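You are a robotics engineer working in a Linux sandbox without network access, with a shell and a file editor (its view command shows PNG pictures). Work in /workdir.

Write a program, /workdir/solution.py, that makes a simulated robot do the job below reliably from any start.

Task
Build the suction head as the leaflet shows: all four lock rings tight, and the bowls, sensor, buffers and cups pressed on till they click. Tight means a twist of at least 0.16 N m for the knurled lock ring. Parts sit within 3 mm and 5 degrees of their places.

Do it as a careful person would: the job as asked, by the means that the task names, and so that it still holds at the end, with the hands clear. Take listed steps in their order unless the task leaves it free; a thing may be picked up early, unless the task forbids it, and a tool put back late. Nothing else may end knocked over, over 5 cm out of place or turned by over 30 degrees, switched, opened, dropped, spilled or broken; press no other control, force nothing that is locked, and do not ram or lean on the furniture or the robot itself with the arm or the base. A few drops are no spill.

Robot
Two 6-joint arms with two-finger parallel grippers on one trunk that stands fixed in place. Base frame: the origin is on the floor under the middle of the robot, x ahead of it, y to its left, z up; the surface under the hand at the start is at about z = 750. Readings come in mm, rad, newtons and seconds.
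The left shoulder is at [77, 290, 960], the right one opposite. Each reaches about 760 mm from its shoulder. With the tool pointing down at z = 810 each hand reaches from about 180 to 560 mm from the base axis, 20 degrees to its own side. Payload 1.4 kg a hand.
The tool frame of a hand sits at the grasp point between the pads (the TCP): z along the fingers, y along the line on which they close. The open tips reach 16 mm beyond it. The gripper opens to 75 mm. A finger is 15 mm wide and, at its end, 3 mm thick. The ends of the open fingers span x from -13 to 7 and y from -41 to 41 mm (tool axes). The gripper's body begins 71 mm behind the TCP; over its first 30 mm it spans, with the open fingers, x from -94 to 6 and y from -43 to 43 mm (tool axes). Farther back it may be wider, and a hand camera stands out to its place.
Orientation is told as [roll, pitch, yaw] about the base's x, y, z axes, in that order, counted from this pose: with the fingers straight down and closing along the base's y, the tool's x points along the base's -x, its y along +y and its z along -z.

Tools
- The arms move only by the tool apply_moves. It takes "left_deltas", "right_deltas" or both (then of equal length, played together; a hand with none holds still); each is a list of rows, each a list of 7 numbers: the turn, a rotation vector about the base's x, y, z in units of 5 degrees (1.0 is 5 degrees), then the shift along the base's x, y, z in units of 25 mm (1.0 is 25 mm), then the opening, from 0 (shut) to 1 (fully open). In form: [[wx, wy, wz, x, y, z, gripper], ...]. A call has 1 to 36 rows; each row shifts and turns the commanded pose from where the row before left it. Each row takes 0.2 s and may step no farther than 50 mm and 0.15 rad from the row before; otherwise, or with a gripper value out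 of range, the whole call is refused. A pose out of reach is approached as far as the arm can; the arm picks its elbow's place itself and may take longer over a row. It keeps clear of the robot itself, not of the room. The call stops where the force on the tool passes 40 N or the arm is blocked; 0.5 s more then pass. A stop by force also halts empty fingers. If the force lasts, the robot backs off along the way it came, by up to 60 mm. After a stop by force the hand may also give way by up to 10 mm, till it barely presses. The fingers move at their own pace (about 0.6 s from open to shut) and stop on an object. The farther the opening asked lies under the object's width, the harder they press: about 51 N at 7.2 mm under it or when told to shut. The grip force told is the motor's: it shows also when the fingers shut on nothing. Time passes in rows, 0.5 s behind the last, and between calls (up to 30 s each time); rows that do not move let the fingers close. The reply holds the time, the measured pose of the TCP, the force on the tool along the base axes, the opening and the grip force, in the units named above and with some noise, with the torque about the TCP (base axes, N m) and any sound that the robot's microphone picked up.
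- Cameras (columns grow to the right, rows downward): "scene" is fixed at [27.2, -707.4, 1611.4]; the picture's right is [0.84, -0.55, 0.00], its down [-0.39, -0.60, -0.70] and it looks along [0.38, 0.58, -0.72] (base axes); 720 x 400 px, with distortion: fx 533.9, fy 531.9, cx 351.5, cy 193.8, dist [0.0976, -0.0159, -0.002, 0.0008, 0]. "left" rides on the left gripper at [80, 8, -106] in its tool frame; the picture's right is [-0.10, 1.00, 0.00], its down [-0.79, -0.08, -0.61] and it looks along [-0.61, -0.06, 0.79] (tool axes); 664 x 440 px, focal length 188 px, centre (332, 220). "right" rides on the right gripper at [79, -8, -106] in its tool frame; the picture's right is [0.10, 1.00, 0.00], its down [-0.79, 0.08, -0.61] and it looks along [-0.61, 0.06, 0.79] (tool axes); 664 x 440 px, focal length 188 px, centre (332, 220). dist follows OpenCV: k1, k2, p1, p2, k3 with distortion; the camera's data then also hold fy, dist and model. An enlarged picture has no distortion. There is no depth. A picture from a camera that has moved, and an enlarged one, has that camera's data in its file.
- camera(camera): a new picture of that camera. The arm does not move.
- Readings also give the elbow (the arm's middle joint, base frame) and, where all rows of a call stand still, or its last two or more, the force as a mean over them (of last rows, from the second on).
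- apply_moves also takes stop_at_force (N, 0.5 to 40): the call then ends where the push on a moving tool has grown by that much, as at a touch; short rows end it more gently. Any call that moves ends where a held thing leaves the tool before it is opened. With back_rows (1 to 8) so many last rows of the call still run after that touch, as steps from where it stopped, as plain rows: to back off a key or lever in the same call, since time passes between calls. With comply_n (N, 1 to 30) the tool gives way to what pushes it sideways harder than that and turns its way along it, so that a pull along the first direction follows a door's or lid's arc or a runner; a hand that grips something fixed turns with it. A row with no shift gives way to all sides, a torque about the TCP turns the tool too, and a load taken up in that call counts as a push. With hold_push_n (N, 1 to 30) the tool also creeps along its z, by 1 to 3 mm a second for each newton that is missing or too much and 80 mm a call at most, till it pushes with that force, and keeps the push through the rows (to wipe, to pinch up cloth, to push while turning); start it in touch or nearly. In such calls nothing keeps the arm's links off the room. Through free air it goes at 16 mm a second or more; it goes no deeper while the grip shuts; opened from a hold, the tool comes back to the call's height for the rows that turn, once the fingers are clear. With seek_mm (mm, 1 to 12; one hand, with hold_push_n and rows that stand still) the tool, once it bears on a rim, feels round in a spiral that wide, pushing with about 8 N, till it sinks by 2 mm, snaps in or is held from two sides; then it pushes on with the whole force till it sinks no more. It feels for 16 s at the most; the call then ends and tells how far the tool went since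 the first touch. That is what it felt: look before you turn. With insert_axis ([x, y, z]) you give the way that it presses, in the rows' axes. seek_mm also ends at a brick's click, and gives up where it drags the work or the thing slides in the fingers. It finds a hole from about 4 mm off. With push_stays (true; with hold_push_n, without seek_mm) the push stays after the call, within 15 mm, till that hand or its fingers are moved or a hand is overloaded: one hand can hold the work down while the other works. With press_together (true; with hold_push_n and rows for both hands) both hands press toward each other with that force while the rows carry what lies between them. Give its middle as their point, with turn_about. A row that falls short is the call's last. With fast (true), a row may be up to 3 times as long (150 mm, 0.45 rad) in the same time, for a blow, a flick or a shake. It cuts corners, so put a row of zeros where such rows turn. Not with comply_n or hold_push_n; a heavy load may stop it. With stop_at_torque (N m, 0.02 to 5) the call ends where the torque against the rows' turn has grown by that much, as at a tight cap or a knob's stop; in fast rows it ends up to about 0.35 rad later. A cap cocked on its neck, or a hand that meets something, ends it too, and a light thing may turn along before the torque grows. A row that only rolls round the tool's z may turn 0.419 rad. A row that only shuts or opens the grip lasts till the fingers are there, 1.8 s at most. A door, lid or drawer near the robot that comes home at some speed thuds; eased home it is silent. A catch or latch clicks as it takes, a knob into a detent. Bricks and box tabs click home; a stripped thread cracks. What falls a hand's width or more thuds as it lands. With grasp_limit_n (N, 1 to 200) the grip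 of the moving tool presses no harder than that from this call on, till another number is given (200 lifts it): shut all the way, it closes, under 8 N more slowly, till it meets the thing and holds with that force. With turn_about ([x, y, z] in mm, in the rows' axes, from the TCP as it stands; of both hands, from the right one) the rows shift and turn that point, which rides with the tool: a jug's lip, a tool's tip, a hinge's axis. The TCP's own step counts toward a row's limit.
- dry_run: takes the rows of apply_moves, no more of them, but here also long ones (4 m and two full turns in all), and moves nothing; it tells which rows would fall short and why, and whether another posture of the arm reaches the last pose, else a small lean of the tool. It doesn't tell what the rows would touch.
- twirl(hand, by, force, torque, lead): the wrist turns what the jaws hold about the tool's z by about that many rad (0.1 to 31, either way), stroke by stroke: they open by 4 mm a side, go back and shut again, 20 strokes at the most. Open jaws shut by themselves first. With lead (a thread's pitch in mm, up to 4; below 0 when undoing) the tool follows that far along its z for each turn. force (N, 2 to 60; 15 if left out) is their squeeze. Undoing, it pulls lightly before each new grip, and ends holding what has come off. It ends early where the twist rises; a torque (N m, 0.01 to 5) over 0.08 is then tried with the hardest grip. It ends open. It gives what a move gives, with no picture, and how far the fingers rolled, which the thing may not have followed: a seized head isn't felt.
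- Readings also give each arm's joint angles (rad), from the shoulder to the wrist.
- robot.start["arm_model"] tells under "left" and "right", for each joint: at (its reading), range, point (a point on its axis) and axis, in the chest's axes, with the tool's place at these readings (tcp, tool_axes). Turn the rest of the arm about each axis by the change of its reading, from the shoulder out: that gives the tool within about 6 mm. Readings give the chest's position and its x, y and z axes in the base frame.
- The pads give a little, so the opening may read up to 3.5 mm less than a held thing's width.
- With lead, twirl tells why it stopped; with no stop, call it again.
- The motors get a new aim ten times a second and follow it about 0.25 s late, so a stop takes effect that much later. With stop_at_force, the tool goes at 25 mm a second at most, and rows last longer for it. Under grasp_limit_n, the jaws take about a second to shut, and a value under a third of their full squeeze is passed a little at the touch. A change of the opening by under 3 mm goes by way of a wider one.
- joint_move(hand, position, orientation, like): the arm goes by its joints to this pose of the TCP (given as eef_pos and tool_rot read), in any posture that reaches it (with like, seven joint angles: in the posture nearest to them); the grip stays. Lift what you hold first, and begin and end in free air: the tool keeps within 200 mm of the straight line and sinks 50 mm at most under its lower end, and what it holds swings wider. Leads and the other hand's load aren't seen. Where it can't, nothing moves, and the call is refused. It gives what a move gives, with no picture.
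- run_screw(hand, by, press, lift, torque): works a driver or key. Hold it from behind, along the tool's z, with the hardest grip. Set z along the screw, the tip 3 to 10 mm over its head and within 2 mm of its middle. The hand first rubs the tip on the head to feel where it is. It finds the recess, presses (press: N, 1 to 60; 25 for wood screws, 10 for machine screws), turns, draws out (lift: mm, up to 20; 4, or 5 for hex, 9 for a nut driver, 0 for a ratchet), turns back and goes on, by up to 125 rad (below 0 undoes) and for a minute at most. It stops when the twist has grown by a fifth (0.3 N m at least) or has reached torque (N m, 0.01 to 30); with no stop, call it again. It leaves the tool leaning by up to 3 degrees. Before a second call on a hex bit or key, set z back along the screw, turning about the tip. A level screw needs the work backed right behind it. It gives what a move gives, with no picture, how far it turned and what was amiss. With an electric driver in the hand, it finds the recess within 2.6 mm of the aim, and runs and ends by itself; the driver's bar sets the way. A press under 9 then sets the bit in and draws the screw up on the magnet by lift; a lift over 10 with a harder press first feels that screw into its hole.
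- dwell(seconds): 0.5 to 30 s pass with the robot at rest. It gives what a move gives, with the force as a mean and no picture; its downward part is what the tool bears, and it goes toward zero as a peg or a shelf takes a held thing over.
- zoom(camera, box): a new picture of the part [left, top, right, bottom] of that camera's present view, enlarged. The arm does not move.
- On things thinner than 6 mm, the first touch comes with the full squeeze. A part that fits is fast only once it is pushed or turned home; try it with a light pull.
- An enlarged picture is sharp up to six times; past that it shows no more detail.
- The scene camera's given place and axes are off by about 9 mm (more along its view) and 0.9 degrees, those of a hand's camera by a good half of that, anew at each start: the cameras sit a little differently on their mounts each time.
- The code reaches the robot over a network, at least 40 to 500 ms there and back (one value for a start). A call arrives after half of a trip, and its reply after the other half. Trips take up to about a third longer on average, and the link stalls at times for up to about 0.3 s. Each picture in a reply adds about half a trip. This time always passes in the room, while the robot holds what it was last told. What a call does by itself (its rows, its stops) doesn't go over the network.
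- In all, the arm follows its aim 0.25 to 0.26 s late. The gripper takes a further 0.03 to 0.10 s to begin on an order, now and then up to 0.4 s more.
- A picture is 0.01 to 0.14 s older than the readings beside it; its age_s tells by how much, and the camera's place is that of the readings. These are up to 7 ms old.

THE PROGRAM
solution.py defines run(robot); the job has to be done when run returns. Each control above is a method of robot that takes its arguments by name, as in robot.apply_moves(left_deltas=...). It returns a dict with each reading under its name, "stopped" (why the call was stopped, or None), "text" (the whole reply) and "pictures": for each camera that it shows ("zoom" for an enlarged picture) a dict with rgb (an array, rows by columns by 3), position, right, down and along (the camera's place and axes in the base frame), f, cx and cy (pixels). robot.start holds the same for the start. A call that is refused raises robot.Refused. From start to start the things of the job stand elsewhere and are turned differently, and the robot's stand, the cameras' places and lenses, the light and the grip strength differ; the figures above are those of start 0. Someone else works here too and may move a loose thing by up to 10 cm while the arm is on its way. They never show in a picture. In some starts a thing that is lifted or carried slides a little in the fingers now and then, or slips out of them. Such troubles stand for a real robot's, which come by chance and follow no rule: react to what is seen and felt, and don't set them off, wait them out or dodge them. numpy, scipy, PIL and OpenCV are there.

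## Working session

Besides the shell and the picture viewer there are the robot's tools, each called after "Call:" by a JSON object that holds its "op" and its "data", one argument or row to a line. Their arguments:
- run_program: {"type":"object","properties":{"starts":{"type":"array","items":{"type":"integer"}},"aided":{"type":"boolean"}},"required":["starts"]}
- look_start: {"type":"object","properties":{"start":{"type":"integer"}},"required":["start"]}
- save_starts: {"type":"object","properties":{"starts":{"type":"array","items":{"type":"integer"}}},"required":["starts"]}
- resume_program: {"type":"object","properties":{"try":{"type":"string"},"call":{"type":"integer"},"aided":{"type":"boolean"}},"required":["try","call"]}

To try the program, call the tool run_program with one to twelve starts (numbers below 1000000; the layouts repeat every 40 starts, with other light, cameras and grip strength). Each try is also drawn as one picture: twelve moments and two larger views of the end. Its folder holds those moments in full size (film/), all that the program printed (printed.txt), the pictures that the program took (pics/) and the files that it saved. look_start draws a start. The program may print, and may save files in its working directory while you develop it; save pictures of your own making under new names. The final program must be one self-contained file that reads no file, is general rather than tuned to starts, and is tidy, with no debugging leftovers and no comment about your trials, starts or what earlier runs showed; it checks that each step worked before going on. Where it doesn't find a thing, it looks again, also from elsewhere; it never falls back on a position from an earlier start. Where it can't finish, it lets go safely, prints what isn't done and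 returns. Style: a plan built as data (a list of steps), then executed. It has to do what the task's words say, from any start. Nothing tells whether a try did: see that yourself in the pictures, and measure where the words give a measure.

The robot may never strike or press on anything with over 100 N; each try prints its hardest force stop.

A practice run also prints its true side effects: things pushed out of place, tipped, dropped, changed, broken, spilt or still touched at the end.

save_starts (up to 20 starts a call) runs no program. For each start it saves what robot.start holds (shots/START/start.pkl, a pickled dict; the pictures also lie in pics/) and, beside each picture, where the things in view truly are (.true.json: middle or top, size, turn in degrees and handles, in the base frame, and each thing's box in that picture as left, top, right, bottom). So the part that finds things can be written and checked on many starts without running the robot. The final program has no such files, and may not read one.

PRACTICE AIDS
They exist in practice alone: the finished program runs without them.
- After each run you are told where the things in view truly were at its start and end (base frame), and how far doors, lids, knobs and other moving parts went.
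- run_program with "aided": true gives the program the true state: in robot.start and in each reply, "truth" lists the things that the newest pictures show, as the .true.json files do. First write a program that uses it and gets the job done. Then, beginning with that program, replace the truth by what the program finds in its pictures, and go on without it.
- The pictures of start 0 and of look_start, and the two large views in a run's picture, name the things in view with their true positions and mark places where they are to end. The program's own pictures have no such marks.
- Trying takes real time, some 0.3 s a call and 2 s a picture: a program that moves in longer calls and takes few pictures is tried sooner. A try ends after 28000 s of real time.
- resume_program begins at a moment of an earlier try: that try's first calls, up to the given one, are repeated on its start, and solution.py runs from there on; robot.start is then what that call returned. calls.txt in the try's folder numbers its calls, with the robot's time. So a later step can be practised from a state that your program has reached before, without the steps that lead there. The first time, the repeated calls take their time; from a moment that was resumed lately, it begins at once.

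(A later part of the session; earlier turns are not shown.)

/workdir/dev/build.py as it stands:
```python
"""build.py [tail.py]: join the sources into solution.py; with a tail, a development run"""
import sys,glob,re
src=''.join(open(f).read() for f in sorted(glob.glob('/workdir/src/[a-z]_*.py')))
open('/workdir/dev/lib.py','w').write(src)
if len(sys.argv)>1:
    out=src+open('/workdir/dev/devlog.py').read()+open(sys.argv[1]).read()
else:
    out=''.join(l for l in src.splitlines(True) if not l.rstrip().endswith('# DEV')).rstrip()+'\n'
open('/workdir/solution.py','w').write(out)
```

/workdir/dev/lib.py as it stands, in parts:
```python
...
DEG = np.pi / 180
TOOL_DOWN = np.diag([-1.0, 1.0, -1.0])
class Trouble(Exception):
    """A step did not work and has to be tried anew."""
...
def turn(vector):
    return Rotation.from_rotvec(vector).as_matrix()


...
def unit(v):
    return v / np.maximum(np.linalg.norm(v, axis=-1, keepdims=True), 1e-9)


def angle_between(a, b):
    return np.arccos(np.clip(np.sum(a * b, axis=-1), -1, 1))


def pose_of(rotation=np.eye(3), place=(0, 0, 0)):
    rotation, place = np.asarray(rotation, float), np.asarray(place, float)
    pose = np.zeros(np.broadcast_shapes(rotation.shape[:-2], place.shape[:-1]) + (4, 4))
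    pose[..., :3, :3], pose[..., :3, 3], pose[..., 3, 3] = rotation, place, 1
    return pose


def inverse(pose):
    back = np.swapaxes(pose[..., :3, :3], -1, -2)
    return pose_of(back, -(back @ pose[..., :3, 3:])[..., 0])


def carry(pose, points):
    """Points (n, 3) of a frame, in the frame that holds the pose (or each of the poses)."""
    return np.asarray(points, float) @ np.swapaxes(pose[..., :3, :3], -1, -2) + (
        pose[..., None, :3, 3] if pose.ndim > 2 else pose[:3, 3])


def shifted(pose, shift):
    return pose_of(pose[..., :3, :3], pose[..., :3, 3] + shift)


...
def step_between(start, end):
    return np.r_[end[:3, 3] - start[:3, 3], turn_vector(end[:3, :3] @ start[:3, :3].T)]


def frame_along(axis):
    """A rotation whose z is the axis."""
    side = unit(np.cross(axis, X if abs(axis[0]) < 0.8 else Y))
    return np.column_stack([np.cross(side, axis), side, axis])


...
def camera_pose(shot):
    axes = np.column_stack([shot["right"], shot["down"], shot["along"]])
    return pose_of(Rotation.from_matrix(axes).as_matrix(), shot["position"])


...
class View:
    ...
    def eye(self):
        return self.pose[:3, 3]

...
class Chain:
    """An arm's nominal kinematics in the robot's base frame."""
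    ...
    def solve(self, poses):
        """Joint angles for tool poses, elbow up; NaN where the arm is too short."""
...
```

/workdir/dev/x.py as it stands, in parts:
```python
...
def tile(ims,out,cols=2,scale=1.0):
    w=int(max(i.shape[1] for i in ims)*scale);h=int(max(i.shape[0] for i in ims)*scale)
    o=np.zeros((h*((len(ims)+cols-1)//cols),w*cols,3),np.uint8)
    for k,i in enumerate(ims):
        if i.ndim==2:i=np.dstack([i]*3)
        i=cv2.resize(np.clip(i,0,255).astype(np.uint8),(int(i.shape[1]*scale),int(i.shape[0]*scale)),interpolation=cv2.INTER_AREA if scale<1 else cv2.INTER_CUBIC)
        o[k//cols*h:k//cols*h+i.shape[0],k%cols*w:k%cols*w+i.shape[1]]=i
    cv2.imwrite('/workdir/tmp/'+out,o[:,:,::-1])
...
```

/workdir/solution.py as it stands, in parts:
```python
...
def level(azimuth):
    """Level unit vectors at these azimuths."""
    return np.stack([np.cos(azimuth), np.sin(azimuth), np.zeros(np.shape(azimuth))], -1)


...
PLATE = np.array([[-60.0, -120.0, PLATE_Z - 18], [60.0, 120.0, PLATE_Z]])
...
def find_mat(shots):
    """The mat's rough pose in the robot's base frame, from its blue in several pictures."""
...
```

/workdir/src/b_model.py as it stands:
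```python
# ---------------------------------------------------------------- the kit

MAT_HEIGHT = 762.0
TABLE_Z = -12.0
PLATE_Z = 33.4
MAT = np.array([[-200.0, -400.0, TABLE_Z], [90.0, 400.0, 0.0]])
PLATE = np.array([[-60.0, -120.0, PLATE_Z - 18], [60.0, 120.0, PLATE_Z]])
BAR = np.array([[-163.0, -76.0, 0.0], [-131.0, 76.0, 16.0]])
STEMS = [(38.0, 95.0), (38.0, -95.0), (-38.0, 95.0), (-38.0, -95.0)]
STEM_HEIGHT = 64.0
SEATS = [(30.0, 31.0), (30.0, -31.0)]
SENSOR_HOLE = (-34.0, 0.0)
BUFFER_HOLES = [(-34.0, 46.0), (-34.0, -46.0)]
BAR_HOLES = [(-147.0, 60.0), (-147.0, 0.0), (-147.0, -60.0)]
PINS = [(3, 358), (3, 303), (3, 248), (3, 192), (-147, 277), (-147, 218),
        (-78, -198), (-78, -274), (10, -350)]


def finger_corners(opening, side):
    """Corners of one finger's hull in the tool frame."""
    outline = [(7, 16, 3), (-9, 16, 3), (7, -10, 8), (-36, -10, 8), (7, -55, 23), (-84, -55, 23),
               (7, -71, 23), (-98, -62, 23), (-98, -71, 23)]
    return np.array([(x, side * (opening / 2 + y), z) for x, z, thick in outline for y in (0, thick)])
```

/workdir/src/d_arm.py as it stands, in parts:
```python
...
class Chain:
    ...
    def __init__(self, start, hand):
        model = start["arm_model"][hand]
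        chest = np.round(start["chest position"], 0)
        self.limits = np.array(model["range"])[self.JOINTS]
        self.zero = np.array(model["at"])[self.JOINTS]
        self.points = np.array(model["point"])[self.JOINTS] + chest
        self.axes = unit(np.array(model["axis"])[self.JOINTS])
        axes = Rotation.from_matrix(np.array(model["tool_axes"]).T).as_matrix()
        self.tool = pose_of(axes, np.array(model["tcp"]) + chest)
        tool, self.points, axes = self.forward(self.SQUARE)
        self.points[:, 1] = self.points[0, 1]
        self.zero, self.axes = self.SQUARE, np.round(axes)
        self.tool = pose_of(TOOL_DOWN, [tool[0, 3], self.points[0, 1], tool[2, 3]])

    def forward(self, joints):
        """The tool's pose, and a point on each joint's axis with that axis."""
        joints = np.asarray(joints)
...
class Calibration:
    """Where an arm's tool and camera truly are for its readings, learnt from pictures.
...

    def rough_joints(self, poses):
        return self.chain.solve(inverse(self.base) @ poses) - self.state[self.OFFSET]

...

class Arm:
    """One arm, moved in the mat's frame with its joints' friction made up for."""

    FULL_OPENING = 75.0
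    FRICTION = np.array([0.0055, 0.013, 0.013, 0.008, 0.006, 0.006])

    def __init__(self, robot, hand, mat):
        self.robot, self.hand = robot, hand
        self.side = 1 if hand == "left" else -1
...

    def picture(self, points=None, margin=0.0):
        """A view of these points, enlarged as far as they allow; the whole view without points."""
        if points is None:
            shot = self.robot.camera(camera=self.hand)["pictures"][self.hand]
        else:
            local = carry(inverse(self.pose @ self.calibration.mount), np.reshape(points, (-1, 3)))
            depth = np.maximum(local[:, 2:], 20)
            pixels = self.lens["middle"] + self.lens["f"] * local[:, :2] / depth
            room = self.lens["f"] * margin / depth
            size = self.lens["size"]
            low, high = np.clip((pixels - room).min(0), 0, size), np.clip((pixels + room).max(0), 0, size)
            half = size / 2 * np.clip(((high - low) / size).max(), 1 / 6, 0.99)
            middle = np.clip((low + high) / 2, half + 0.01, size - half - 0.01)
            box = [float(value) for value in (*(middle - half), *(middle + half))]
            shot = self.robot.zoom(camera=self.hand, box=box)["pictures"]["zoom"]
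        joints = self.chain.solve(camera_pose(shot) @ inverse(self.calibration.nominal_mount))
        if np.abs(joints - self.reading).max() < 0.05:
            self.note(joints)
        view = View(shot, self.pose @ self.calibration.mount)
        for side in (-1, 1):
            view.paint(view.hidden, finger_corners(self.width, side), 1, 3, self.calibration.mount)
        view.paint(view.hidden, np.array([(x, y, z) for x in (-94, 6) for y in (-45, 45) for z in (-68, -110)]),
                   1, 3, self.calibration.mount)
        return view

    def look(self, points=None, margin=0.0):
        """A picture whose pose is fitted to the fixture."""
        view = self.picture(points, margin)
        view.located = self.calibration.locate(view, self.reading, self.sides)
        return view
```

```bash
cd /workdir; cat > /tmp/p.py <<'E'
import json,glob,pickle,numpy as np
M=pickle.load(open('tmp/mats.pkl','rb'))
for s in range(20):
    T={}
    for f in glob.glob(f'shots/{s}/pics/*.true.json'):
        d=json.load(open(f))
        L=d if isinstance(d,list) else d.get('things',d)
        for t in L: T[t['name']+str(t['centre'])]=t
    m=M[s]
    out=[]
    for n,t in T.items():
        c=np.array(t.get('centre',t.get('middle',[0,0,0])))
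        p=m[:3,:3].T@(c-m[:3,3])
        tl=t.get('tilt',0)
        if tl and abs(tl)>5: out.append(f"{t['name'].split()[-1]}{np.round(p).astype(int).tolist()}t{tl:.0f}")
    print(s,len(T),np.round(m[:2,3]),round(np.degrees(np.arctan2(m[1,0],m[0,0]))),' '.join(out))
E
python /tmp/p.py; cat dev/t3.py; cat runs/009_start12/calls.txt | head -70; ls runs/009_start12
```

```text
0 16 [ 556. -140.] 0 
1 16 [452. -92.] 0 
2 16 [ 444. -156.] 0 ring[-209, 375, -2]t26 cup[-218, -215, 3]t75
3 16 [ 452. -188.] 0 cup[-225, -242, 3]t75
4 16 [492. -84.] -2 ring[-211, 121, -1]t50
5 16 [404.  12.] 0 
6 16 [ 412. -156.] 0 
7 16 [ 396. -380.] -48 
8 16 [ 444. -108.] 0 ring[1, 424, -1]t50
9 16 [ 388. -148.] -2 ring[-208, 51, -2]t22
10 16 [452. -36.] 0 spring[-150, 407, -5]t90 ring[-218, 317, -2]t24 ring[-217, 213, -1]t51
11 16 [556. -52.] 0 filter[-229, 368, -3]t90 cup[-229, -62, 3]t75
12 16 [460. -44.] 0 ring[-226, 314, 1]t90
13 16 [500. -84.] -2 filter[-236, 185, -3]t90
14 16 [548. -44.] -2 spring[-119, 414, -5]t90 cup[-218, -110, 3]t75
15 16 [ 396. -116.] 0 
16 16 [444. -52.] -2 cup[-212, -194, 3]t75
17 16 [484.  -4.] -2 spring[-207, 83, -5]t90 ring[-202, -29, 1]t90
18 16 [ 436. -148.] -2 spring[-229, 357, -5]t90 spring[-68, 418, -5]t90 cup[-208, -114, 3]t75
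19 16 [388. -44.] 0 ring[-207, 204, 1]t90 cup[117, -262, 3]t75
from lib import *
import pickle
from scipy.optimize import least_squares
np.set_printoptions(precision=1,suppress=True,linewidth=200)
M=pickle.load(open('/workdir/tmp/mats.pkl','rb'))
def sv(s):
    st=pickle.load(open(f'/workdir/shots/{s}/start.pkl','rb'));sh=dict(st['pictures']['scene'])
    K=np.array([[sh['f'],0,sh['cx']-.5],[0,sh['fy'],sh['cy']-.5],[0,0,1]]);K2=K.copy();K2[1,1]=sh['f']
    v=View(sh,camera_pose(sh));v.und=lambda p:cv2.undistortPoints(np.array([[p]],float),K,sh['dist'],P=K2)[0,0];return v
def tri(obs):
    A=np.zeros((3,3));b=np.zeros(3)
    for s,p in obs:
        v=sv(s);d=unit(v.rays(v.und(np.array(p)/1.2)));P=np.eye(3)-np.outer(d,d);A+=P;b+=P@v.eye
    return np.linalg.solve(A,b)
print('right front top',tri([(9,(372,358)),(13,(320,385)),(2,(330,367)),(19,(657,224)),(5,(694,343)),(4,(352,378))]))
print('right back top',tri([(9,(154,410)),(13,(23,450)),(2,(144,414)),(19,(693,342))]))
print('right front bottom',tri([(9,(373,413)),(13,(323,436)),(2,(329,403))]))
print('left front top',tri([(3,(531,356)),(10,(507,386)),(12,(485,343)),(5,(132,271)),(17,(147,198))]))
print('left back top',tri([(3,(792,381)),(10,(845,440)),(12,(815,385)),(5,(110,411)),(17,(10,294))]))
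print('left front bottom',tri([(3,(530,415)),(10,(503,456)),(12,(484,416))]))
for s,o in((3,[(197,158),(297,143),(371,252),(281,307)]),(12,[(47,100),(235,85),(311,244),(176,318)]),(2,[(521,92),(661,169),(573,319),(456,215)]),(13,[(583,74),(786,122),(675,315),(511,219)]),(9,[(603,61),(765,180),(618,348),(512,213)])):
    v=sv(s);uv=np.array([v.und(np.array(p)/1.2) for p in o])
    def f(x):
        T=pose_of(turn(x[2]*Z),[x[0],x[1],750]);up=np.array([np.cos(x[3]),0,np.sin(x[3])])*x[5]
        return (v.project(carry(T,[up+Y*x[4]/2,up-Y*x[4]/2,-Y*x[4]/2,Y*x[4]/2]))-uv).ravel()
    r=least_squares(f,[600,-50,0,1,420,297]);print(s,r.x*[1,1,57,57,1,1],np.abs(r.fun).max())
1 3.6 s apply_moves
2 7.4 s apply_moves
3 8.5 s dwell
4 8.7 s zoom
5 8.9 s zoom
6 12.8 s apply_moves
7 13.9 s dwell
8 14.0 s zoom
9 14.1 s zoom
10 18.3 s apply_moves
11 19.4 s dwell
12 19.5 s zoom
13 19.7 s zoom
14 23.5 s apply_moves
15 24.6 s dwell
16 24.7 s zoom
17 24.9 s zoom
18 26.9 s apply_moves
19 27.0 s zoom
20 27.1 s zoom
21 27.3 s zoom
22 27.4 s zoom
23 27.5 s zoom
24 27.6 s zoom
25 27.8 s zoom
26 27.9 s zoom
27 28.1 s zoom
28 28.2 s zoom
29 28.3 s zoom
30 28.5 s zoom
31 28.6 s zoom
calls.txt
film
film.png
log.pkl
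pics
printed.txt
solution.py
```

```bash
cd /workdir; cat dev/t1.py dev/t2.py; cat > /tmp/p.py <<'E'
import sys; sys.path.insert(0,'/workdir/dev')
from lib import *
import pickle
np.set_printoptions(precision=2,suppress=True,linewidth=200)
st=pickle.load(open('shots/0/start.pkl','rb'))
c=Chain(st,'left'); print(c.limits, c.points, c.axes, c.tool)
for z in (770,810,860,900,950,1000,1050):
  out=[]
  for tilt in (0,10,20,30):
    for roll in (0,60,90,115):
        rs=np.arange(100,800,2.)
        R=turn(-tilt*DEG*Y)@turn(roll*DEG*Z)@TOOL_DOWN
        P=pose_of(R,np.c_[60+rs,300+0*rs,z+0*rs])
        q=c.solve(P); ok=((q>c.limits[:,0])&(q<c.limits[:,1])).all(1)
        out.append(f"{rs[ok].min():.0f}-{rs[ok].max():.0f}" if ok.any() else '-')
    out.append('|')
  print(z,*out)
E
python /tmp/p.py
```

```text
from lib import *
import pickle,json,time
from x import tile
np.set_printoptions(precision=1,suppress=True,linewidth=200)
ims=[];M={}
for s in range(20):
    st=pickle.load(open(f'/workdir/shots/{s}/start.pkl','rb'));t=time.time()
    mat=find_mat(st['pictures'].values());out=[]
    for h in('left','right'):
        class R: start=st; camera=lambda self,camera:{'pictures':st['pictures']}
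        a=Arm(R(),h,mat);v=a.look();b=inverse(a.calibration.base);out.append(f"{v.located} {v.share:.2f} {v.chi:.0f} {step_between(mat,b)*[1,1,1,57,57,57]}")
        err=np.abs(a.chain.solve(a.chain.forward(a.reading)[0])-a.reading).max();assert err<1e-6,err
        assert np.abs(a.reading-np.array(st[h+'_joint angles'])[Chain.JOINTS]).max()<0.005
    print(s,mat[:2,3],round(np.degrees(np.arctan2(mat[1,0],mat[0,0]))),*out,round(time.time()-t,1));M[s]=mat
pickle.dump(M,open('/workdir/tmp/mats.pkl','wb'))
from lib import *
import pickle,json,time
from x import tile
np.set_printoptions(precision=1,suppress=True,linewidth=200)
M=pickle.load(open('/workdir/tmp/mats.pkl','rb'));ims=[];PT=np.full((330,600,3),255,np.uint8)
col={'spring':(255,0,0),'filter':(0,160,0),'ring':(120,120,120),'cup':(0,0,0),'bowl':(0,0,255),'peg':(220,200,0)}
cv2.rectangle(PT,(100,int((350-90)/2)),(500,int((350+200)/2)),(0,0,255));cv2.rectangle(PT,(240,145),(360,205),(0,0,255))
for s in range(20):
    st=pickle.load(open(f'/workdir/shots/{s}/start.pkl','rb'));sh=dict(st['pictures']['scene'])
    K=np.array([[sh['f'],0,sh['cx']-.5],[0,sh['fy'],sh['cy']-.5],[0,0,1]]);K2=K.copy();K2[1,1]=sh['f'];sh['rgb']=cv2.undistort(sh['rgb'],K,sh['dist'],None,K2)
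    v=View(sh,inverse(M[s])@camera_pose(sh));sp=np.diag([25,25,15,.02,.02,.03])**2;e=v.pose;align_roughly(v,sp);align_to_fixture(v,e,sp,[4,3,2])
    x,y=np.meshgrid(np.arange(420,-330,-3.),np.arange(600,-600,-3.),indexing='ij');G=np.stack([x,y,x*0-12],-1)
    o=v.sample(v.rgb,v.project(G))
    for a,b in(((112,220),(167,-190)),((-246,600),(-246,-600))): cv2.line(o,(int((600-a[1])/3),int((420-a[0])/3)),(int((600-b[1])/3),int((420-b[0])/3)),(255,0,0))
    if s in(0,1,4,5,7,8,11,13,14,15,17,19): ims.append(o)
    T={}
    for c in ['scene','left','right']:
        for t in json.load(open(f'/workdir/shots/{s}/pics/000_{c}.true.json'))['things']: T[tuple(t['centre'])]=t
    for c,t in T.items():
        p=carry(inverse(M[s]),c);cv2.circle(PT,(int((600-p[1])/2),int((350-p[0])/2)),3 if not t['tilt'] else 5,col[t['name'].split()[-1]],-1 if not t['tilt'] else 1)
tile(ims,'a.png',4,1);tile([PT],'b.png',1,1.5)
[[-2.58  3.02]
 [-1.54  2.06]
 [ 0.03  3.05]
 [-1.54  1.54]
 [ 0.03  3.11]
 [-2.06  2.06]] [[  60.    300.    919.1 ]
 [  80.01  300.    960.  ]
 [  79.95  300.   1224.04]
 [ 324.96  300.   1283.94]
 [ 364.46  300.   1209.95]
 [ 325.05  300.   1174.73]] [[ 0.  0. -1.]
 [ 0.  1.  0.]
 [ 0.  1.  0.]
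 [ 0.  1.  0.]
 [ 1. -0.  0.]
 [ 0.  0.  1.]] [[  -1.      0.      0.    281.04]
 [   0.      1.      0.    300.  ]
 [   0.      0.     -1.   1043.7 ]
 [   0.      0.      0.      1.  ]]
770 100-488 100-510 100-532 100-550 | 100-530 100-552 122-574 146-592 | 130-574 148-594 170-614 192-632 | 178-616 194-634 216-654 234-670 |
810 100-484 100-504 100-526 100-544 | 100-526 100-546 100-568 100-588 | 100-568 100-588 120-610 156-628 | 132-612 160-630 192-650 218-668 |
860 100-470 100-492 100-512 100-532 | 100-514 100-534 100-556 100-576 | 100-556 100-578 100-600 100-620 | 100-600 100-622 100-642 100-660 |
900 100-452 100-474 100-494 100-514 | 100-500 100-522 100-544 100-564 | 100-544 100-566 100-588 100-608 | 100-588 100-610 100-632 100-652 |
950 100-416 100-436 100-458 100-478 | 100-476 100-498 100-522 100-542 | 100-522 100-544 100-568 100-590 | 100-568 100-590 100-614 104-634 |
1000 100-354 110-374 130-396 150-414 | 100-434 100-458 102-482 118-504 | 100-494 100-518 100-542 110-564 | 100-542 100-566 104-590 118-612 |
1050 - - - - | 146-360 158-388 170-416 184-440 | 102-448 116-476 130-504 142-528 | 100-506 106-532 120-558 132-582 |
```

```bash
cd /workdir; cat > src/d_arm.py.new <<'E'
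E
rm src/d_arm.py.new
python - <<'E'
s=open('/workdir/src/d_arm.py').read()
i=s.index('class Arm:')
open('/workdir/src/d_chain.py','w').write(s[:i])
open('/workdir/dev/old_arm.py','w').write(s[i:])
E
rm src/d_arm.py
cat > src/e_room.py <<'E'
# ---------------------------------------------------------------- keeping clear

class Solid:
    """A box, or a cylinder about its z, with these half sizes."""

    def __init__(self, pose, half, cylinder=False):
        self.pose, self.half, self.cylinder = pose, np.asarray(half, float), cylinder
        self.reach = np.abs(pose[:3, :3]) @ self.half

    @classmethod
    def box(cls, corners, frame=np.eye(4)):
        corners = np.asarray(corners, float)
        return cls(frame @ pose_of(place=corners.mean(0)), (corners[1] - corners[0]) / 2)

    @classmethod
    def rod(cls, foot, axis, radius, length):
        pose = pose_of(frame_along(axis), np.asarray(foot) + axis * length / 2)
        return cls(pose, [radius, radius, length / 2], True)

    def distance(self, points):
        local = np.abs((points - self.pose[:3, 3]) @ self.pose[:3, :3])
        if self.cylinder:
            local = np.c_[np.hypot(local[:, 0], local[:, 1]), local[:, 2]]
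        beyond = local - self.half[-local.shape[1]:]
        return np.linalg.norm(np.maximum(beyond, 0), axis=1) + np.minimum(beyond.max(1), 0)


def clearance(solids, centres, radii, enough=30.0):
    """The least gap between each set of balls (sets, balls, 3) and the solids, up to enough."""
    flat, sizes = centres.reshape(-1, 3), np.tile(radii, len(centres))
    gaps = np.full(len(flat), enough)
    bottoms = flat[:, 2] - sizes - enough
    for solid in solids:
        near = np.flatnonzero(bottoms < solid.pose[2, 3] + solid.reach[2])
        for axis in (1, 0):
            apart = np.abs(flat[near, axis] - solid.pose[axis, 3]) - sizes[near]
            near = near[apart < solid.reach[axis] + enough]
        gaps[near] = np.minimum(gaps[near], solid.distance(flat[near]) - sizes[near])
    return gaps.reshape(len(centres), -1).min(1)


def fixture_solids():
    solids = [Solid.box(MAT), Solid.box(BAR), Solid.box([[-66, -126, 0], [66, 126, PLATE_Z]]),
              Solid.box([[TABLE_FRONT, -1000, -60], [1000, 1000, TABLE_Z]])]
    solids += [Solid.rod((x, y, 0), Z, 5, 12) for x, y in PINS]
    solids += [Solid.rod((x, y, PLATE_Z), Z, 4, STEM_HEIGHT) for x, y in STEMS]
    for x, y in SEATS:
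        solids += [Solid.rod((x, y, PLATE_Z), Z, 13, 6), Solid.rod((x, y, PLATE_Z), Z, 4, 20)]
    return solids


def hand_balls(opening):
    """Balls (x, y, z, radius) in the tool frame that stand for the hand, with room to spare
    where it is far from the fingertips."""
    balls = []
    for z in (16, 12, 7, 2, -4, -10, -18, -27, -36, -46, -58):
        back, thick = max(z - 25, -98), np.interp(z, [-55, -10, 16], [23, 8, 3])
        spare = np.interp(z, [-60, -5], [4, 0])
        for x in np.linspace(back, 7, int((7 - back) / (5.5 + 1.5 * spare)) + 2):
            balls += [(x, side * (opening / 2 + y), z, spare) for side in (-1, 1) for y in (0, thick)]
    wide = max(43, opening / 2 + 23) - 13
    balls += [(x, y, -86, 20) for x in np.linspace(-81, -7, 6) for y in np.linspace(-wide, wide, 6)]
    balls += [(-44, 0, z, 38) for z in (-115, -145, -175)]
    balls += [(x, 0, -112, 14) for x in (10, 30, 50, 70)]
    balls += [(88, 0, -120, 27)]
    return np.array(balls, float)


E
sed -i 's/^PLATE_Z = 33.4/TABLE_FRONT = -246.0\nPLATE_Z = 33.4/' src/b_model.py
cat >> src/b_model.py <<'E'
E
python - <<'E'
p='/workdir/src/b_model.py';s=open(p).read()
s=s.replace('''        (-78, -198), (-78, -274), (10, -350)]
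''','''        (-78, -198), (-78, -274), (10, -350)]
ROBOT_DECK = np.array([[-85.0, -430.0, 790.0], [162.0, 430.0, 858.0]])
''')
open(p,'w').write(s)
E
cat > src/f_arm.py <<'E'
class Arm:
    """One arm, moved in the mat's frame with its joints' friction made up for."""

    FULL_OPENING = 75.0
    FRICTION = np.array([0.0055, 0.013, 0.013, 0.008, 0.006, 0.006])

    def __init__(self, robot, hand, mat):
        self.robot, self.hand = robot, hand
        self.side = 1 if hand == "left" else -1
        self.chain = Chain(robot.start, hand)
        self.reading = self.chain.zero
        self.sides = np.zeros(6)
        self.take(robot.start)
        self.command = self.chain.forward(self.reading)[0]
        shot = robot.start["pictures"][hand]
        self.lens = {"f": shot["f"], "middle": np.array([shot["cx"], shot["cy"]]),
                     "size": np.array(shot["rgb"].shape[1::-1])}
        self.calibration = Calibration(self.chain, inverse(self.command) @ camera_pose(shot), inverse(mat))
        self.opening = self.FULL_OPENING
        self.lead = np.array([-self.FRICTION, self.FRICTION])
        self.load = np.zeros((0, 4))

    # ---- readings

    def note(self, joints):
        self.sides = np.clip(self.sides + (joints - self.reading) / 0.003, -1, 1)
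        self.reading = joints

    def take(self, reply):
        """Keep the readings of a reply."""
        rotation = Rotation.from_euler("xyz", reply[self.hand + "_tool_rot"]).as_matrix() @ TOOL_DOWN
        joints = self.chain.solve(pose_of(rotation, reply[self.hand + "_eef_pos"]))
        told = np.array(reply[self.hand + "_joint angles"])[Chain.JOINTS]
        self.note(joints if np.abs(joints - told).max() < 0.03 else told)
        self.width = reply[self.hand + "_gripper_width"]
        self.reply = reply
        return reply

    @property
    def pose(self):
        return self.calibration.tool(self.reading, self.sides)

    @property
    def foot(self):
        return carry(self.calibration.base, self.chain.points[0])

    # ---- where it can go

    def ease(self, joints):
        """How far the joints are from their limits and from a straight elbow; below 0 out of reach."""
        room = np.minimum(joints - self.chain.limits[:, 0], self.chain.limits[:, 1] - joints).min(-1)
        return np.nan_to_num(np.minimum(room - 0.04, joints[..., 2] - self.chain.straight - 0.25), nan=-1)

    def clearance(self, joints, solids, opening=None, enough=30.0):
        """The gap that the arm, its hand and its load leave to the solids in each of these postures."""
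        tool, points, _ = self.chain.forward(joints + self.calibration.state[Calibration.OFFSET])
        base = self.calibration.base
        balls = np.r_[hand_balls(self.opening if opening is None else opening), self.load]
        links = [points[:, 3] + share * (points[:, 2] - points[:, 3]) for share in (0, 0.25, 0.5, 1)]
        links = carry(base, np.stack(links + [points[:, 4]], 1))
        centres = np.concatenate([carry(base @ tool, balls[:, :3]), links], 1)
        solids = solids + [Solid.box(ROBOT_DECK, base)]
        return clearance(solids, centres, np.r_[balls[:, 3], [52] * 5], enough)

    def raised(self, joints, height):
        """A posture with the tool this high, drawn in toward the foot as far as that needs."""
        pose = self.calibration.rough_tool(joints)
        inward = unit((self.foot - pose[:3, 3]) * [1, 1, 0])
        shifts = max(height - pose[2, 3], 0) * Z + np.arange(0, 200, 10)[:, None] * inward
        options = self.calibration.rough_joints(shifted(pose, shifts))
        return options[np.argmax(self.ease(options) > 0)] if (self.ease(options) > 0).any() else joints

    def sampled(self, waypoints, spacing):
        """Postures along straight runs of the joints, about this far apart at the hand."""
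        path = [waypoints[0]]
        for start, end in zip(waypoints, waypoints[1:]):
            poses = self.chain.forward(np.linspace(start, end, 6))[0]
            length = sum(max(np.linalg.norm(step[:3]), 300 * np.linalg.norm(step[3:]))
                         for step in map(step_between, poses, poses[1:]))
            path += list(np.linspace(start, end, int(length / spacing) + 2)[1:]) if length > 0.5 else []
        return np.array(path)

    def route(self, goal, solids):
        """Waypoints to a posture that keep clear of the solids."""
        start = self.reading
        gaps = self.clearance(np.array([start, goal]), solids)
        best = (-np.inf, None)
        for height in (None, 70, 110, 150, 190, 240):
            waypoints = [start, goal]
            if height:
                waypoints[1:1] = self.raised(start, height), self.raised(goal, height)
            path = self.sampled(waypoints, 10)
            along = np.arange(len(path)) * 2.0
            wanted = np.minimum(np.minimum(gaps[0] - 3 + along, gaps[1] - 3 + along[::-1]), 24)
            spare = (self.clearance(path, solids) - wanted).min()
            if spare >= 0:
                return waypoints
            if spare > best[0]:
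                best = (spare, waypoints)
        if best[0] < -14:
            raise Trouble("no free way for the arm")
        return best[1]

    # ---- moving

    def send(self, commands, **options):
        """Play rows through these commanded joint angles."""
        rows, last = [], self.command
        for pose in self.chain.forward(np.array(commands))[0]:
            step = step_between(last, pose)
            count = int(max(np.linalg.norm(step[:3]) / 48, np.linalg.norm(step[3:]) / 0.145)) + 1
            row = [*step[3:] / count / (5 * DEG), *step[:3] / count / 25, self.opening / self.FULL_OPENING]
            rows += [[float(value) for value in row]] * count
            last = pose
        for first in range(0, len(rows), 36):
            self.take(self.robot.apply_moves(**{self.hand + "_deltas": rows[first:first + 36]}, **options))
            if self.reply["stopped"]:
                self.command = self.chain.forward(self.reading)[0]
                return self.reply
        self.command = last
        return self.reply

    def follow(self, path, slack=0.0008, **options):
        """Go through joint readings, each joint led by as much as its friction holds it back."""
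        commands, at = [], self.reading.copy()
        for joints in path:
            way = np.sign(joints - at) * (np.abs(joints - at) > slack)
            at = np.where(way != 0, joints, at)
            lead = np.where(way > 0, self.lead[1], np.where(way < 0, self.lead[0], self.lead.mean(0)))
            commands.append(at + lead)
        if len(path) > 1:
            self.note(path[-2])
        self.send(commands, **options)
        return way, commands[-1]

    def travel(self, goal, solids):
        """Go to a posture through free air."""
        path = self.sampled(self.route(goal, solids), 4)
        last = len(path) - 1
        marks, at = [], 0
        while at < last:
            at += max(1, min(10, 3 + at, (last - at + 1) // 2))
            marks.append(at)
        self.follow(path[marks] if marks else [goal])
        if self.reply["stopped"]:
            raise Trouble("the arm was stopped on its way: " + self.reply["stopped"])

    def settle(self, pose, within=0.4, tries=5):
        """Bring the tool exactly to a pose close by."""
        for _ in range(tries):
            miss = step_between(self.pose, pose)
            print('settle', miss * [1, 1, 1, 57, 57, 57], self.lead * 1000, sep=' ')  # DEV
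            if max(np.linalg.norm(miss[:3]), 50 * np.linalg.norm(miss[3:])) < within:
                return True
            goal = self.calibration.joints(pose, self.sides)
            sides = np.clip(self.sides + (goal - self.reading) / 0.003, -1, 1)
            goal = self.calibration.joints(pose, sides)
            before = self.reading
            way, command = self.follow([goal] * 2, slack=0.0005)
            moved = np.abs(self.reading - before) > 0.0004
            for row, sign in enumerate((-1, 1)):
                wanted = command - self.reading + sign * 0.0005 * ~moved
                self.lead[row] = np.where(way == sign, wanted, self.lead[row])
        return False

    # ---- looking

    def postures_to_see(self, eye, target):
        """Postures that put the camera at the eye with the target in its free view, the easiest first."""
        mount = self.calibration.mount
        sight = frame_along(unit(target - eye)) @ turn(np.arange(24)[:, None] * 15 * DEG * Z)
        rotations = sight @ turn(12 * DEG * Y)
        joints = self.calibration.rough_joints(pose_of(rotations, eye - rotations @ mount[:3, 3]))
        joints = joints[self.ease(joints) > 0]
        return joints[np.argsort(np.abs(joints[:, 5]) + np.abs(joints[:, 4] - np.pi / 2))]

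E
python - <<'E'
s=open('/workdir/dev/old_arm.py').read()
i=s.index('    def picture(')
open('/workdir/src/f_arm.py','a').write(s[i:])
p='/workdir/src/d_chain.py';s=open(p).read()
s=s.replace('''        self.tool = pose_of(TOOL_DOWN, [tool[0, 3], self.points[0, 1], tool[2, 3]])
''','''        self.tool = pose_of(TOOL_DOWN, [tool[0, 3], self.points[0, 1], tool[2, 3]])
        upper, fore = np.diff(self.points[1:4], axis=0)
        self.straight = self.SQUARE[2] - angle_between(unit(upper), unit(fore))
''')
s=s.replace('''    def rough_joints(self, poses):''','''    def rough_tool(self, joints):
        return self.base @ self.chain.forward(joints + self.state[self.OFFSET])[0]

    def rough_joints(self, poses):''')
open(p,'w').write(s)
E
cat > dev/fake.py <<'E'
"""a kinematic stand-in for the robot, for trying plans offline"""
from lib import *
import pickle
M=pickle.load(open('/workdir/tmp/mats.pkl','rb'))
def start(s): return pickle.load(open(f'/workdir/shots/{s}/start.pkl','rb'))
class Still:
    def __init__(s,n): s.start=start(n)
    def camera(s,camera): return {'pictures':s.start['pictures']}
E
cat > /tmp/p.py <<'E'
import sys; sys.path.insert(0,'/workdir/dev')
from fake import *
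np.set_printoptions(precision=2,suppress=True,linewidth=200)
for s in range(20):
    r=Still(s);out=[]
    for h in('left','right'):
        a=Arm(r,h,M[s]);a.look();out.append(a.foot[:2].round())
        if s==0:print(a.chain.straight,len(hand_balls(40)))
        out.append([round(np.hypot(*(np.array(p)-a.foot[:2]))) for p in STEMS+SEATS])
    print(s,*out)
E
python dev/build.py; python /tmp/p.py
```

```text
0.23954615086221165 376
0.23988208206513484 376
0 [-473.  439.] [616, 739, 555, 689, 648, 688] [-482. -163.] [581, 525, 514, 449, 548, 529]
1 [-387.  396.] [521, 649, 461, 602, 554, 597] [-398. -208.] [532, 451, 471, 378, 491, 464]
2 [-382.  448.] [549, 687, 493, 643, 586, 632] [-390. -148.] [492, 431, 427, 356, 456, 436]
3 [-372.  499.] [575, 721, 524, 681, 617, 665] [-381. -104.] [464, 419, 396, 343, 432, 417]
4 [-449.  376.] [563, 678, 498, 626, 591, 629] [-442. -209.] [568, 493, 505, 419, 529, 504]
5 [-330.  292.] [417, 534, 352, 484, 444, 483] [-341. -311.] [556, 437, 507, 373, 505, 465]
6 [-334.  446.] [511, 656, 459, 616, 552, 600] [-336. -155.] [450, 378, 389, 304, 410, 386]
7 [-747.  241.] [799, 854, 724, 785, 805, 824] [-277. -179.] [417, 326, 363, 253, 372, 341]
8 [-382.  387.] [511, 639, 451, 592, 544, 587] [-382. -206.] [516, 434, 457, 361, 475, 447]
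9 [-337.  442.] [511, 655, 459, 615, 551, 599] [-333. -158.] [449, 377, 389, 302, 409, 385]
10 [-389.  353.] [499, 619, 436, 569, 528, 568] [-383. -259.] [550, 452, 494, 382, 505, 472]
11 [-481.  350.] [579, 684, 511, 628, 603, 638] [-484. -247.] [624, 544, 562, 471, 584, 557]
12 [-392.  343.] [497, 614, 432, 563, 525, 564] [-394. -255.] [556, 461, 500, 391, 512, 480]
13 [-447.  385.] [565, 682, 501, 631, 594, 633] [-431. -214.] [562, 484, 500, 411, 522, 496]
14 [-488.  341.] [581, 683, 513, 626, 604, 638] [-469. -263.] [620, 534, 560, 462, 579, 550]
15 [-319.  396.] [467, 607, 412, 566, 505, 552] [-349. -206.] [490, 402, 432, 330, 447, 417]
16 [-388.  332.] [488, 603, 423, 552, 515, 554] [-387. -258.] [552, 455, 496, 385, 507, 474]
17 [-436.  287.] [511, 608, 441, 551, 531, 564] [-432. -308.] [619, 516, 564, 448, 573, 539]
18 [-416.  433.] [566, 697, 507, 650, 601, 644] [-377. -170.] [492, 421, 430, 347, 453, 430]
19 [-342.  341.] [453, 578, 391, 532, 484, 526] [-332. -261.] [513, 405, 461, 337, 465, 429]
```

```bash
cd /workdir; cat > dev/e1.py <<'E'

def park(arm, solids):
    swing = turn(arm.side * 70 * DEG * Z)
    place = arm.chain.points[0] * [1, 1, 0] + swing @ [240, 0, 1000]
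    arm.travel(arm.chain.solve(pose_of(swing @ TOOL_DOWN, place)), solids)

def aim(arm, target, distance, solids, leans=(10, 20, 30, 40, 50), azs=(0,)):
    toward = np.arctan2(*(arm.foot - target)[1::-1])
    for lean in leans:
      for az in azs:
        eye = target + distance * (np.cos(lean * DEG) * Z + np.sin(lean * DEG) * level(toward + az * DEG))
        options = arm.postures_to_see(eye, target)[:6]
        if len(options):
            good = arm.clearance(options, solids) > 15
            if good.any():
                arm.travel(options[np.argmax(good)], solids); return True
    return False

def main(robot):
    mat = find_mat(robot.start["pictures"].values())
    arms = [Arm(robot, h, mat) for h in ("left", "right")]
    lean = turn(28 * DEG * Y)
    solids = fixture_solids() + [Solid.box([[0, -260, 0], [200, 320, 310]], pose_of(lean, [105, 0, -12])), Solid.box([[-246,-450,0],[130,480,45]])]
    out = []
    def look(arm, pts=None, margin=0, tag=''):
        v = arm.look(pts, margin)
        print(arm.hand, tag, v.located, '%.2f chi %.0f doubt %.1f f %.0f' % (v.share, v.chi, v.doubt, v.f), v.step * [1, 1, 1, 57, 57, 57])
        out.append(dict(n=robot.n, tag=tag, hand=arm.hand, pose=v.pose, located=v.located, tool=arm.pose, mount=arm.calibration.mount, width=arm.width, reading=arm.reading, sides=arm.sides))
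        pickle.dump(out, open('views.pkl', 'wb'))
        return v
    for arm in arms: look(arm)
    truth = robot.start['truth']
    bases = [a.calibration.base for a in arms]
    for arm, other in (arms, arms[::-1]):
        park(other, solids)
        for y in (60, 300):
            for x in ((20, -150) if y > 100 else (-150, 20)):
                t = np.array([x, y * arm.side, 0.])
                if not aim(arm, t, 270, solids): print('no view', t); continue
                look(arm, tag='wide')
                for dy in (-1, 1):
                    look(arm, t + [[-110, dy * 10, 0], [110, dy * 10, 0], [-110, dy * 170, 0], [110, dy * 170, 0]], tag='tile')
        # fine positioning
        aim(arm, np.array([0, arm.side * 60, 40.]), 190, solids, (30, 40, 50))
        look(arm, PLATE, 10, 'plate')
        p0 = arm.pose
        for d in ([0, 0, -10], [3, 0, 0], [0, 2, 0], [-1, -1, 0], [0, 0, 1.5], [0, 0, 10]):
            p0 = shifted(p0, d); print('goal', d); print(arm.settle(p0, 0.3))
            look(arm, PLATE, 10, 'plate')
        # close looks
        seen = set()
        for t in truth:
            p = carry(arm.calibration.base, t['centre']); kind = t['name'] + str(t['tilt'] > 5)
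            if kind in seen or np.linalg.norm((p - arm.foot)[:2]) > 520: continue
            seen.add(kind)
            for ln in (35, 55):
                if aim(arm, p, 170, solids, (ln,), (0, 40, -40, 80, -80)):
                    look(arm, tag='wide'); look(arm, p, 45, t['name'])
        pickle.dump(arm.calibration, open(arm.hand + '.pkl', 'wb')) if 0 else None
        print(arm.calibration.state.reshape(5, 6) * 1000)
E
python dev/build.py dev/e1.py; python -c "import ast;ast.parse(open('solution.py').read())"
```

```text
(no output)
```

Call:
{"op": "run_program", "data": {
  "starts": [0,2,18],
  "aided": true
}}

```text
start 0: the program ran to its end; ended at 153 s after 148 calls; force stops 0; side effects: none; picture: runs/010_start0/film.png
truly, at the start (base frame, mm): coil spring middle [434.0, 209.0, 775.0], turned -170.0 degrees; coil spring middle [385.0, -60.0, 775.0], turned -44.0 degrees; coil spring middle [346.0, -20.0, 775.0], turned 67.0 degrees; coil spring middle [440.0, 107.0, 775.0], turned 14.0 degrees; air filter middle [333.0, 206.0, 762.0], turned 98.0 degrees; air filter middle [450.0, -136.0, 774.0], turned -143.0 degrees; knurled lock ring middle [452.0, 271.0, 757.0], turned -22.0 degrees; suction cup middle [440.0, -192.0, 780.0], turned -176.0 degrees; knurled lock ring middle [330.0, 39.0, 757.0], turned -123.0 degrees; suction cup middle [374.0, -349.0, 780.0], turned -76.0 degrees; knurled lock ring middle [507.0, 20.0, 769.0], turned 37.0 degrees; suction cup middle [462.0, -304.0, 780.0], turned -119.0 degrees; knurled lock ring middle [556.0, 12.0, 769.0], turned -71.0 degrees; suction cup middle [591.0, -538.0, 780.0], turned 0.0 degrees; filter bowl middle [539.0, -399.0, 780.0], turned -125.0 degrees;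 buffer peg middle [435.0, 24.0, 790.0], turned 46.0 degrees
truly, at the end (base frame, mm): coil spring middle [434.0, 209.0, 775.0], turned -170.0 degrees; coil spring middle [385.0, -60.0, 775.0], turned -44.0 degrees; coil spring middle [346.0, -20.0, 775.0], turned 67.0 degrees; coil spring middle [440.0, 107.0, 775.0], turned 14.0 degrees; air filter middle [333.0, 206.0, 762.0], turned 98.0 degrees; air filter middle [450.0, -136.0, 774.0], turned -143.0 degrees; knurled lock ring middle [452.0, 271.0, 757.0], turned -22.0 degrees; suction cup middle [440.0, -192.0, 780.0], turned -176.0 degrees; knurled lock ring middle [330.0, 39.0, 757.0], turned -123.0 degrees; suction cup middle [374.0, -349.0, 780.0], turned -76.0 degrees; knurled lock ring middle [507.0, 20.0, 769.0], turned 37.0 degrees; suction cup middle [462.0, -304.0, 780.0], turned -119.0 degrees; knurled lock ring middle [556.0, 12.0, 769.0], turned -71.0 degrees; suction cup middle [591.0, -538.0, 780.0], turned 0.0 degrees; filter bowl middle [539.0, -399.0, 780.0], turned -125.0 degrees; buffer peg middle [435.0, 24.0, 790.0], turned 46.0 degrees
wall 206 cpu 5

start 2: the program ran to its end; ended at 171 s after 161 calls; force stops 0; side effects: none; picture: runs/010_start2/film.png
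truly, at the start (base frame, mm): coil spring middle [309.0, 37.0, 775.0], turned 11.0 degrees; coil spring middle [423.0, -2.0, 775.0], turned 63.0 degrees; coil spring middle [232.0, 89.0, 763.0], turned -135.0 degrees; coil spring middle [320.0, 129.0, 775.0], turned -138.0 degrees; air filter middle [366.0, 89.0, 774.0], turned -43.0 degrees; air filter middle [256.0, -103.0, 774.0], turned -13.0 degrees; knurled lock ring middle [235.0, 219.0, 760.0], turned 146.0 degrees; suction cup middle [370.0, -345.0, 780.0], turned -90.0 degrees; knurled lock ring middle [359.0, 176.0, 769.0], turned 46.0 degrees; suction cup middle [226.0, -371.0, 765.0], turned 94.0 degrees; knurled lock ring middle [423.0, 80.0, 769.0], turned -162.0 degrees; suction cup middle [433.0, -316.0, 780.0], turned 152.0 degrees; knurled lock ring middle [355.0, -69.0, 769.0], turned 116.0 degrees; suction cup middle [500.0, -418.0, 780.0], turned 98.0 degrees; filter bowl middle [302.0, -278.0, 780.0], turned -130.0 degrees; buffer peg middle [293.0, 183.0, 790.0], turned 124.0 degrees
truly, at the end (base frame, mm): coil spring middle [309.0, 37.0, 775.0], turned 11.0 degrees; coil spring middle [423.0, -2.0, 775.0], turned 63.0 degrees; coil spring middle [232.0, 89.0, 763.0], turned -135.0 degrees; coil spring middle [320.0, 129.0, 775.0], turned -138.0 degrees; air filter middle [366.0, 89.0, 774.0], turned -43.0 degrees; air filter middle [256.0, -103.0, 774.0], turned -13.0 degrees; knurled lock ring middle [235.0, 219.0, 760.0], turned 146.0 degrees; suction cup middle [370.0, -345.0, 780.0], turned -90.0 degrees; knurled lock ring middle [359.0, 176.0, 769.0], turned 46.0 degrees; suction cup middle [226.0, -371.0, 765.0], turned 94.0 degrees; knurled lock ring middle [423.0, 80.0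, 769.0], turned -162.0 degrees; suction cup middle [433.0, -316.0, 780.0], turned 152.0 degrees; knurled lock ring middle [355.0, -69.0, 769.0], turned 116.0 degrees; suction cup middle [500.0, -418.0, 780.0], turned 98.0 degrees; filter bowl middle [302.0, -278.0, 780.0], turned -130.0 degrees; buffer peg middle [293.0, 183.0, 790.0], turned 124.0 degrees
wall 238 cpu 5

start 18: the program ran to its end; ended at 204 s after 150 calls; force stops 0; side effects: none; picture: runs/010_start18/film.png
truly, at the start (base frame, mm): coil spring middle [220.0, 217.0, 757.0], turned 83.0 degrees; coil spring middle [322.0, -169.0, 775.0], turned 33.0 degrees; coil spring middle [274.0, 21.0, 775.0], turned -80.0 degrees; coil spring middle [383.0, 272.0, 757.0], turned 0.0 degrees; air filter middle [234.0, -202.0, 762.0], turned -87.0 degrees; air filter middle [343.0, -53.0, 774.0], turned 107.0 degrees; knurled lock ring middle [292.0, 277.0, 757.0], turned -36.0 degrees; suction cup middle [224.0, -255.0, 765.0], turned -88.0 degrees; knurled lock ring middle [336.0, 118.0, 769.0], turned 147.0 degrees; suction cup middle [310.0, -432.0, 780.0], turned -42.0 degrees; knurled lock ring middle [421.0, 299.0, 757.0], turned -23.0 degrees; suction cup middle [545.0, -371.0, 768.0], turned 176.0 degrees; knurled lock ring middle [343.0, 268.0, 757.0], turned -161.0 degrees; suction cup middle [530.0, -503.0, 780.0], turned -132.0 degrees; filter bowl middle [295.0, -316.0, 780.0], turned -126.0 degrees; buffer peg middle [355.0, -239.0, 790.0], turned 124.0 degrees
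truly, at the end (base frame, mm): coil spring middle [322.0, -169.0, 775.0], turned 33.0 degrees; coil spring middle [274.0, 21.0, 775.0], turned -80.0 degrees; coil spring middle [383.0, 272.0, 757.0], turned 0.0 degrees; air filter middle [234.0, -202.0, 762.0], turned -87.0 degrees; air filter middle [343.0, -53.0, 774.0], turned 107.0 degrees; knurled lock ring middle [292.0, 277.0, 757.0], turned -36.0 degrees; suction cup middle [224.0, -255.0, 765.0], turned -88.0 degrees; knurled lock ring middle [336.0, 118.0, 769.0], turned 147.0 degrees; suction cup middle [310.0, -432.0, 780.0], turned -42.0 degrees; knurled lock ring middle [421.0, 299.0, 757.0], turned -23.0 degrees; suction cup middle [545.0, -371.0, 768.0], turned 176.0 degrees; knurled lock ring middle [343.0, 268.0, 757.0], turned -161.0 degrees; suction cup middle [530.0, -503.0, 780.0], turned -132.0 degrees; filter bowl middle [295.0, -316.0, 780.0], turned -126.0 degrees; buffer peg middle [355.0, -239.0, 790.0], turned 124.0 degrees; filter bowl middle [410.0, -392.0, 780.0], turned 134.0 degrees
wall 246 cpu 5
```

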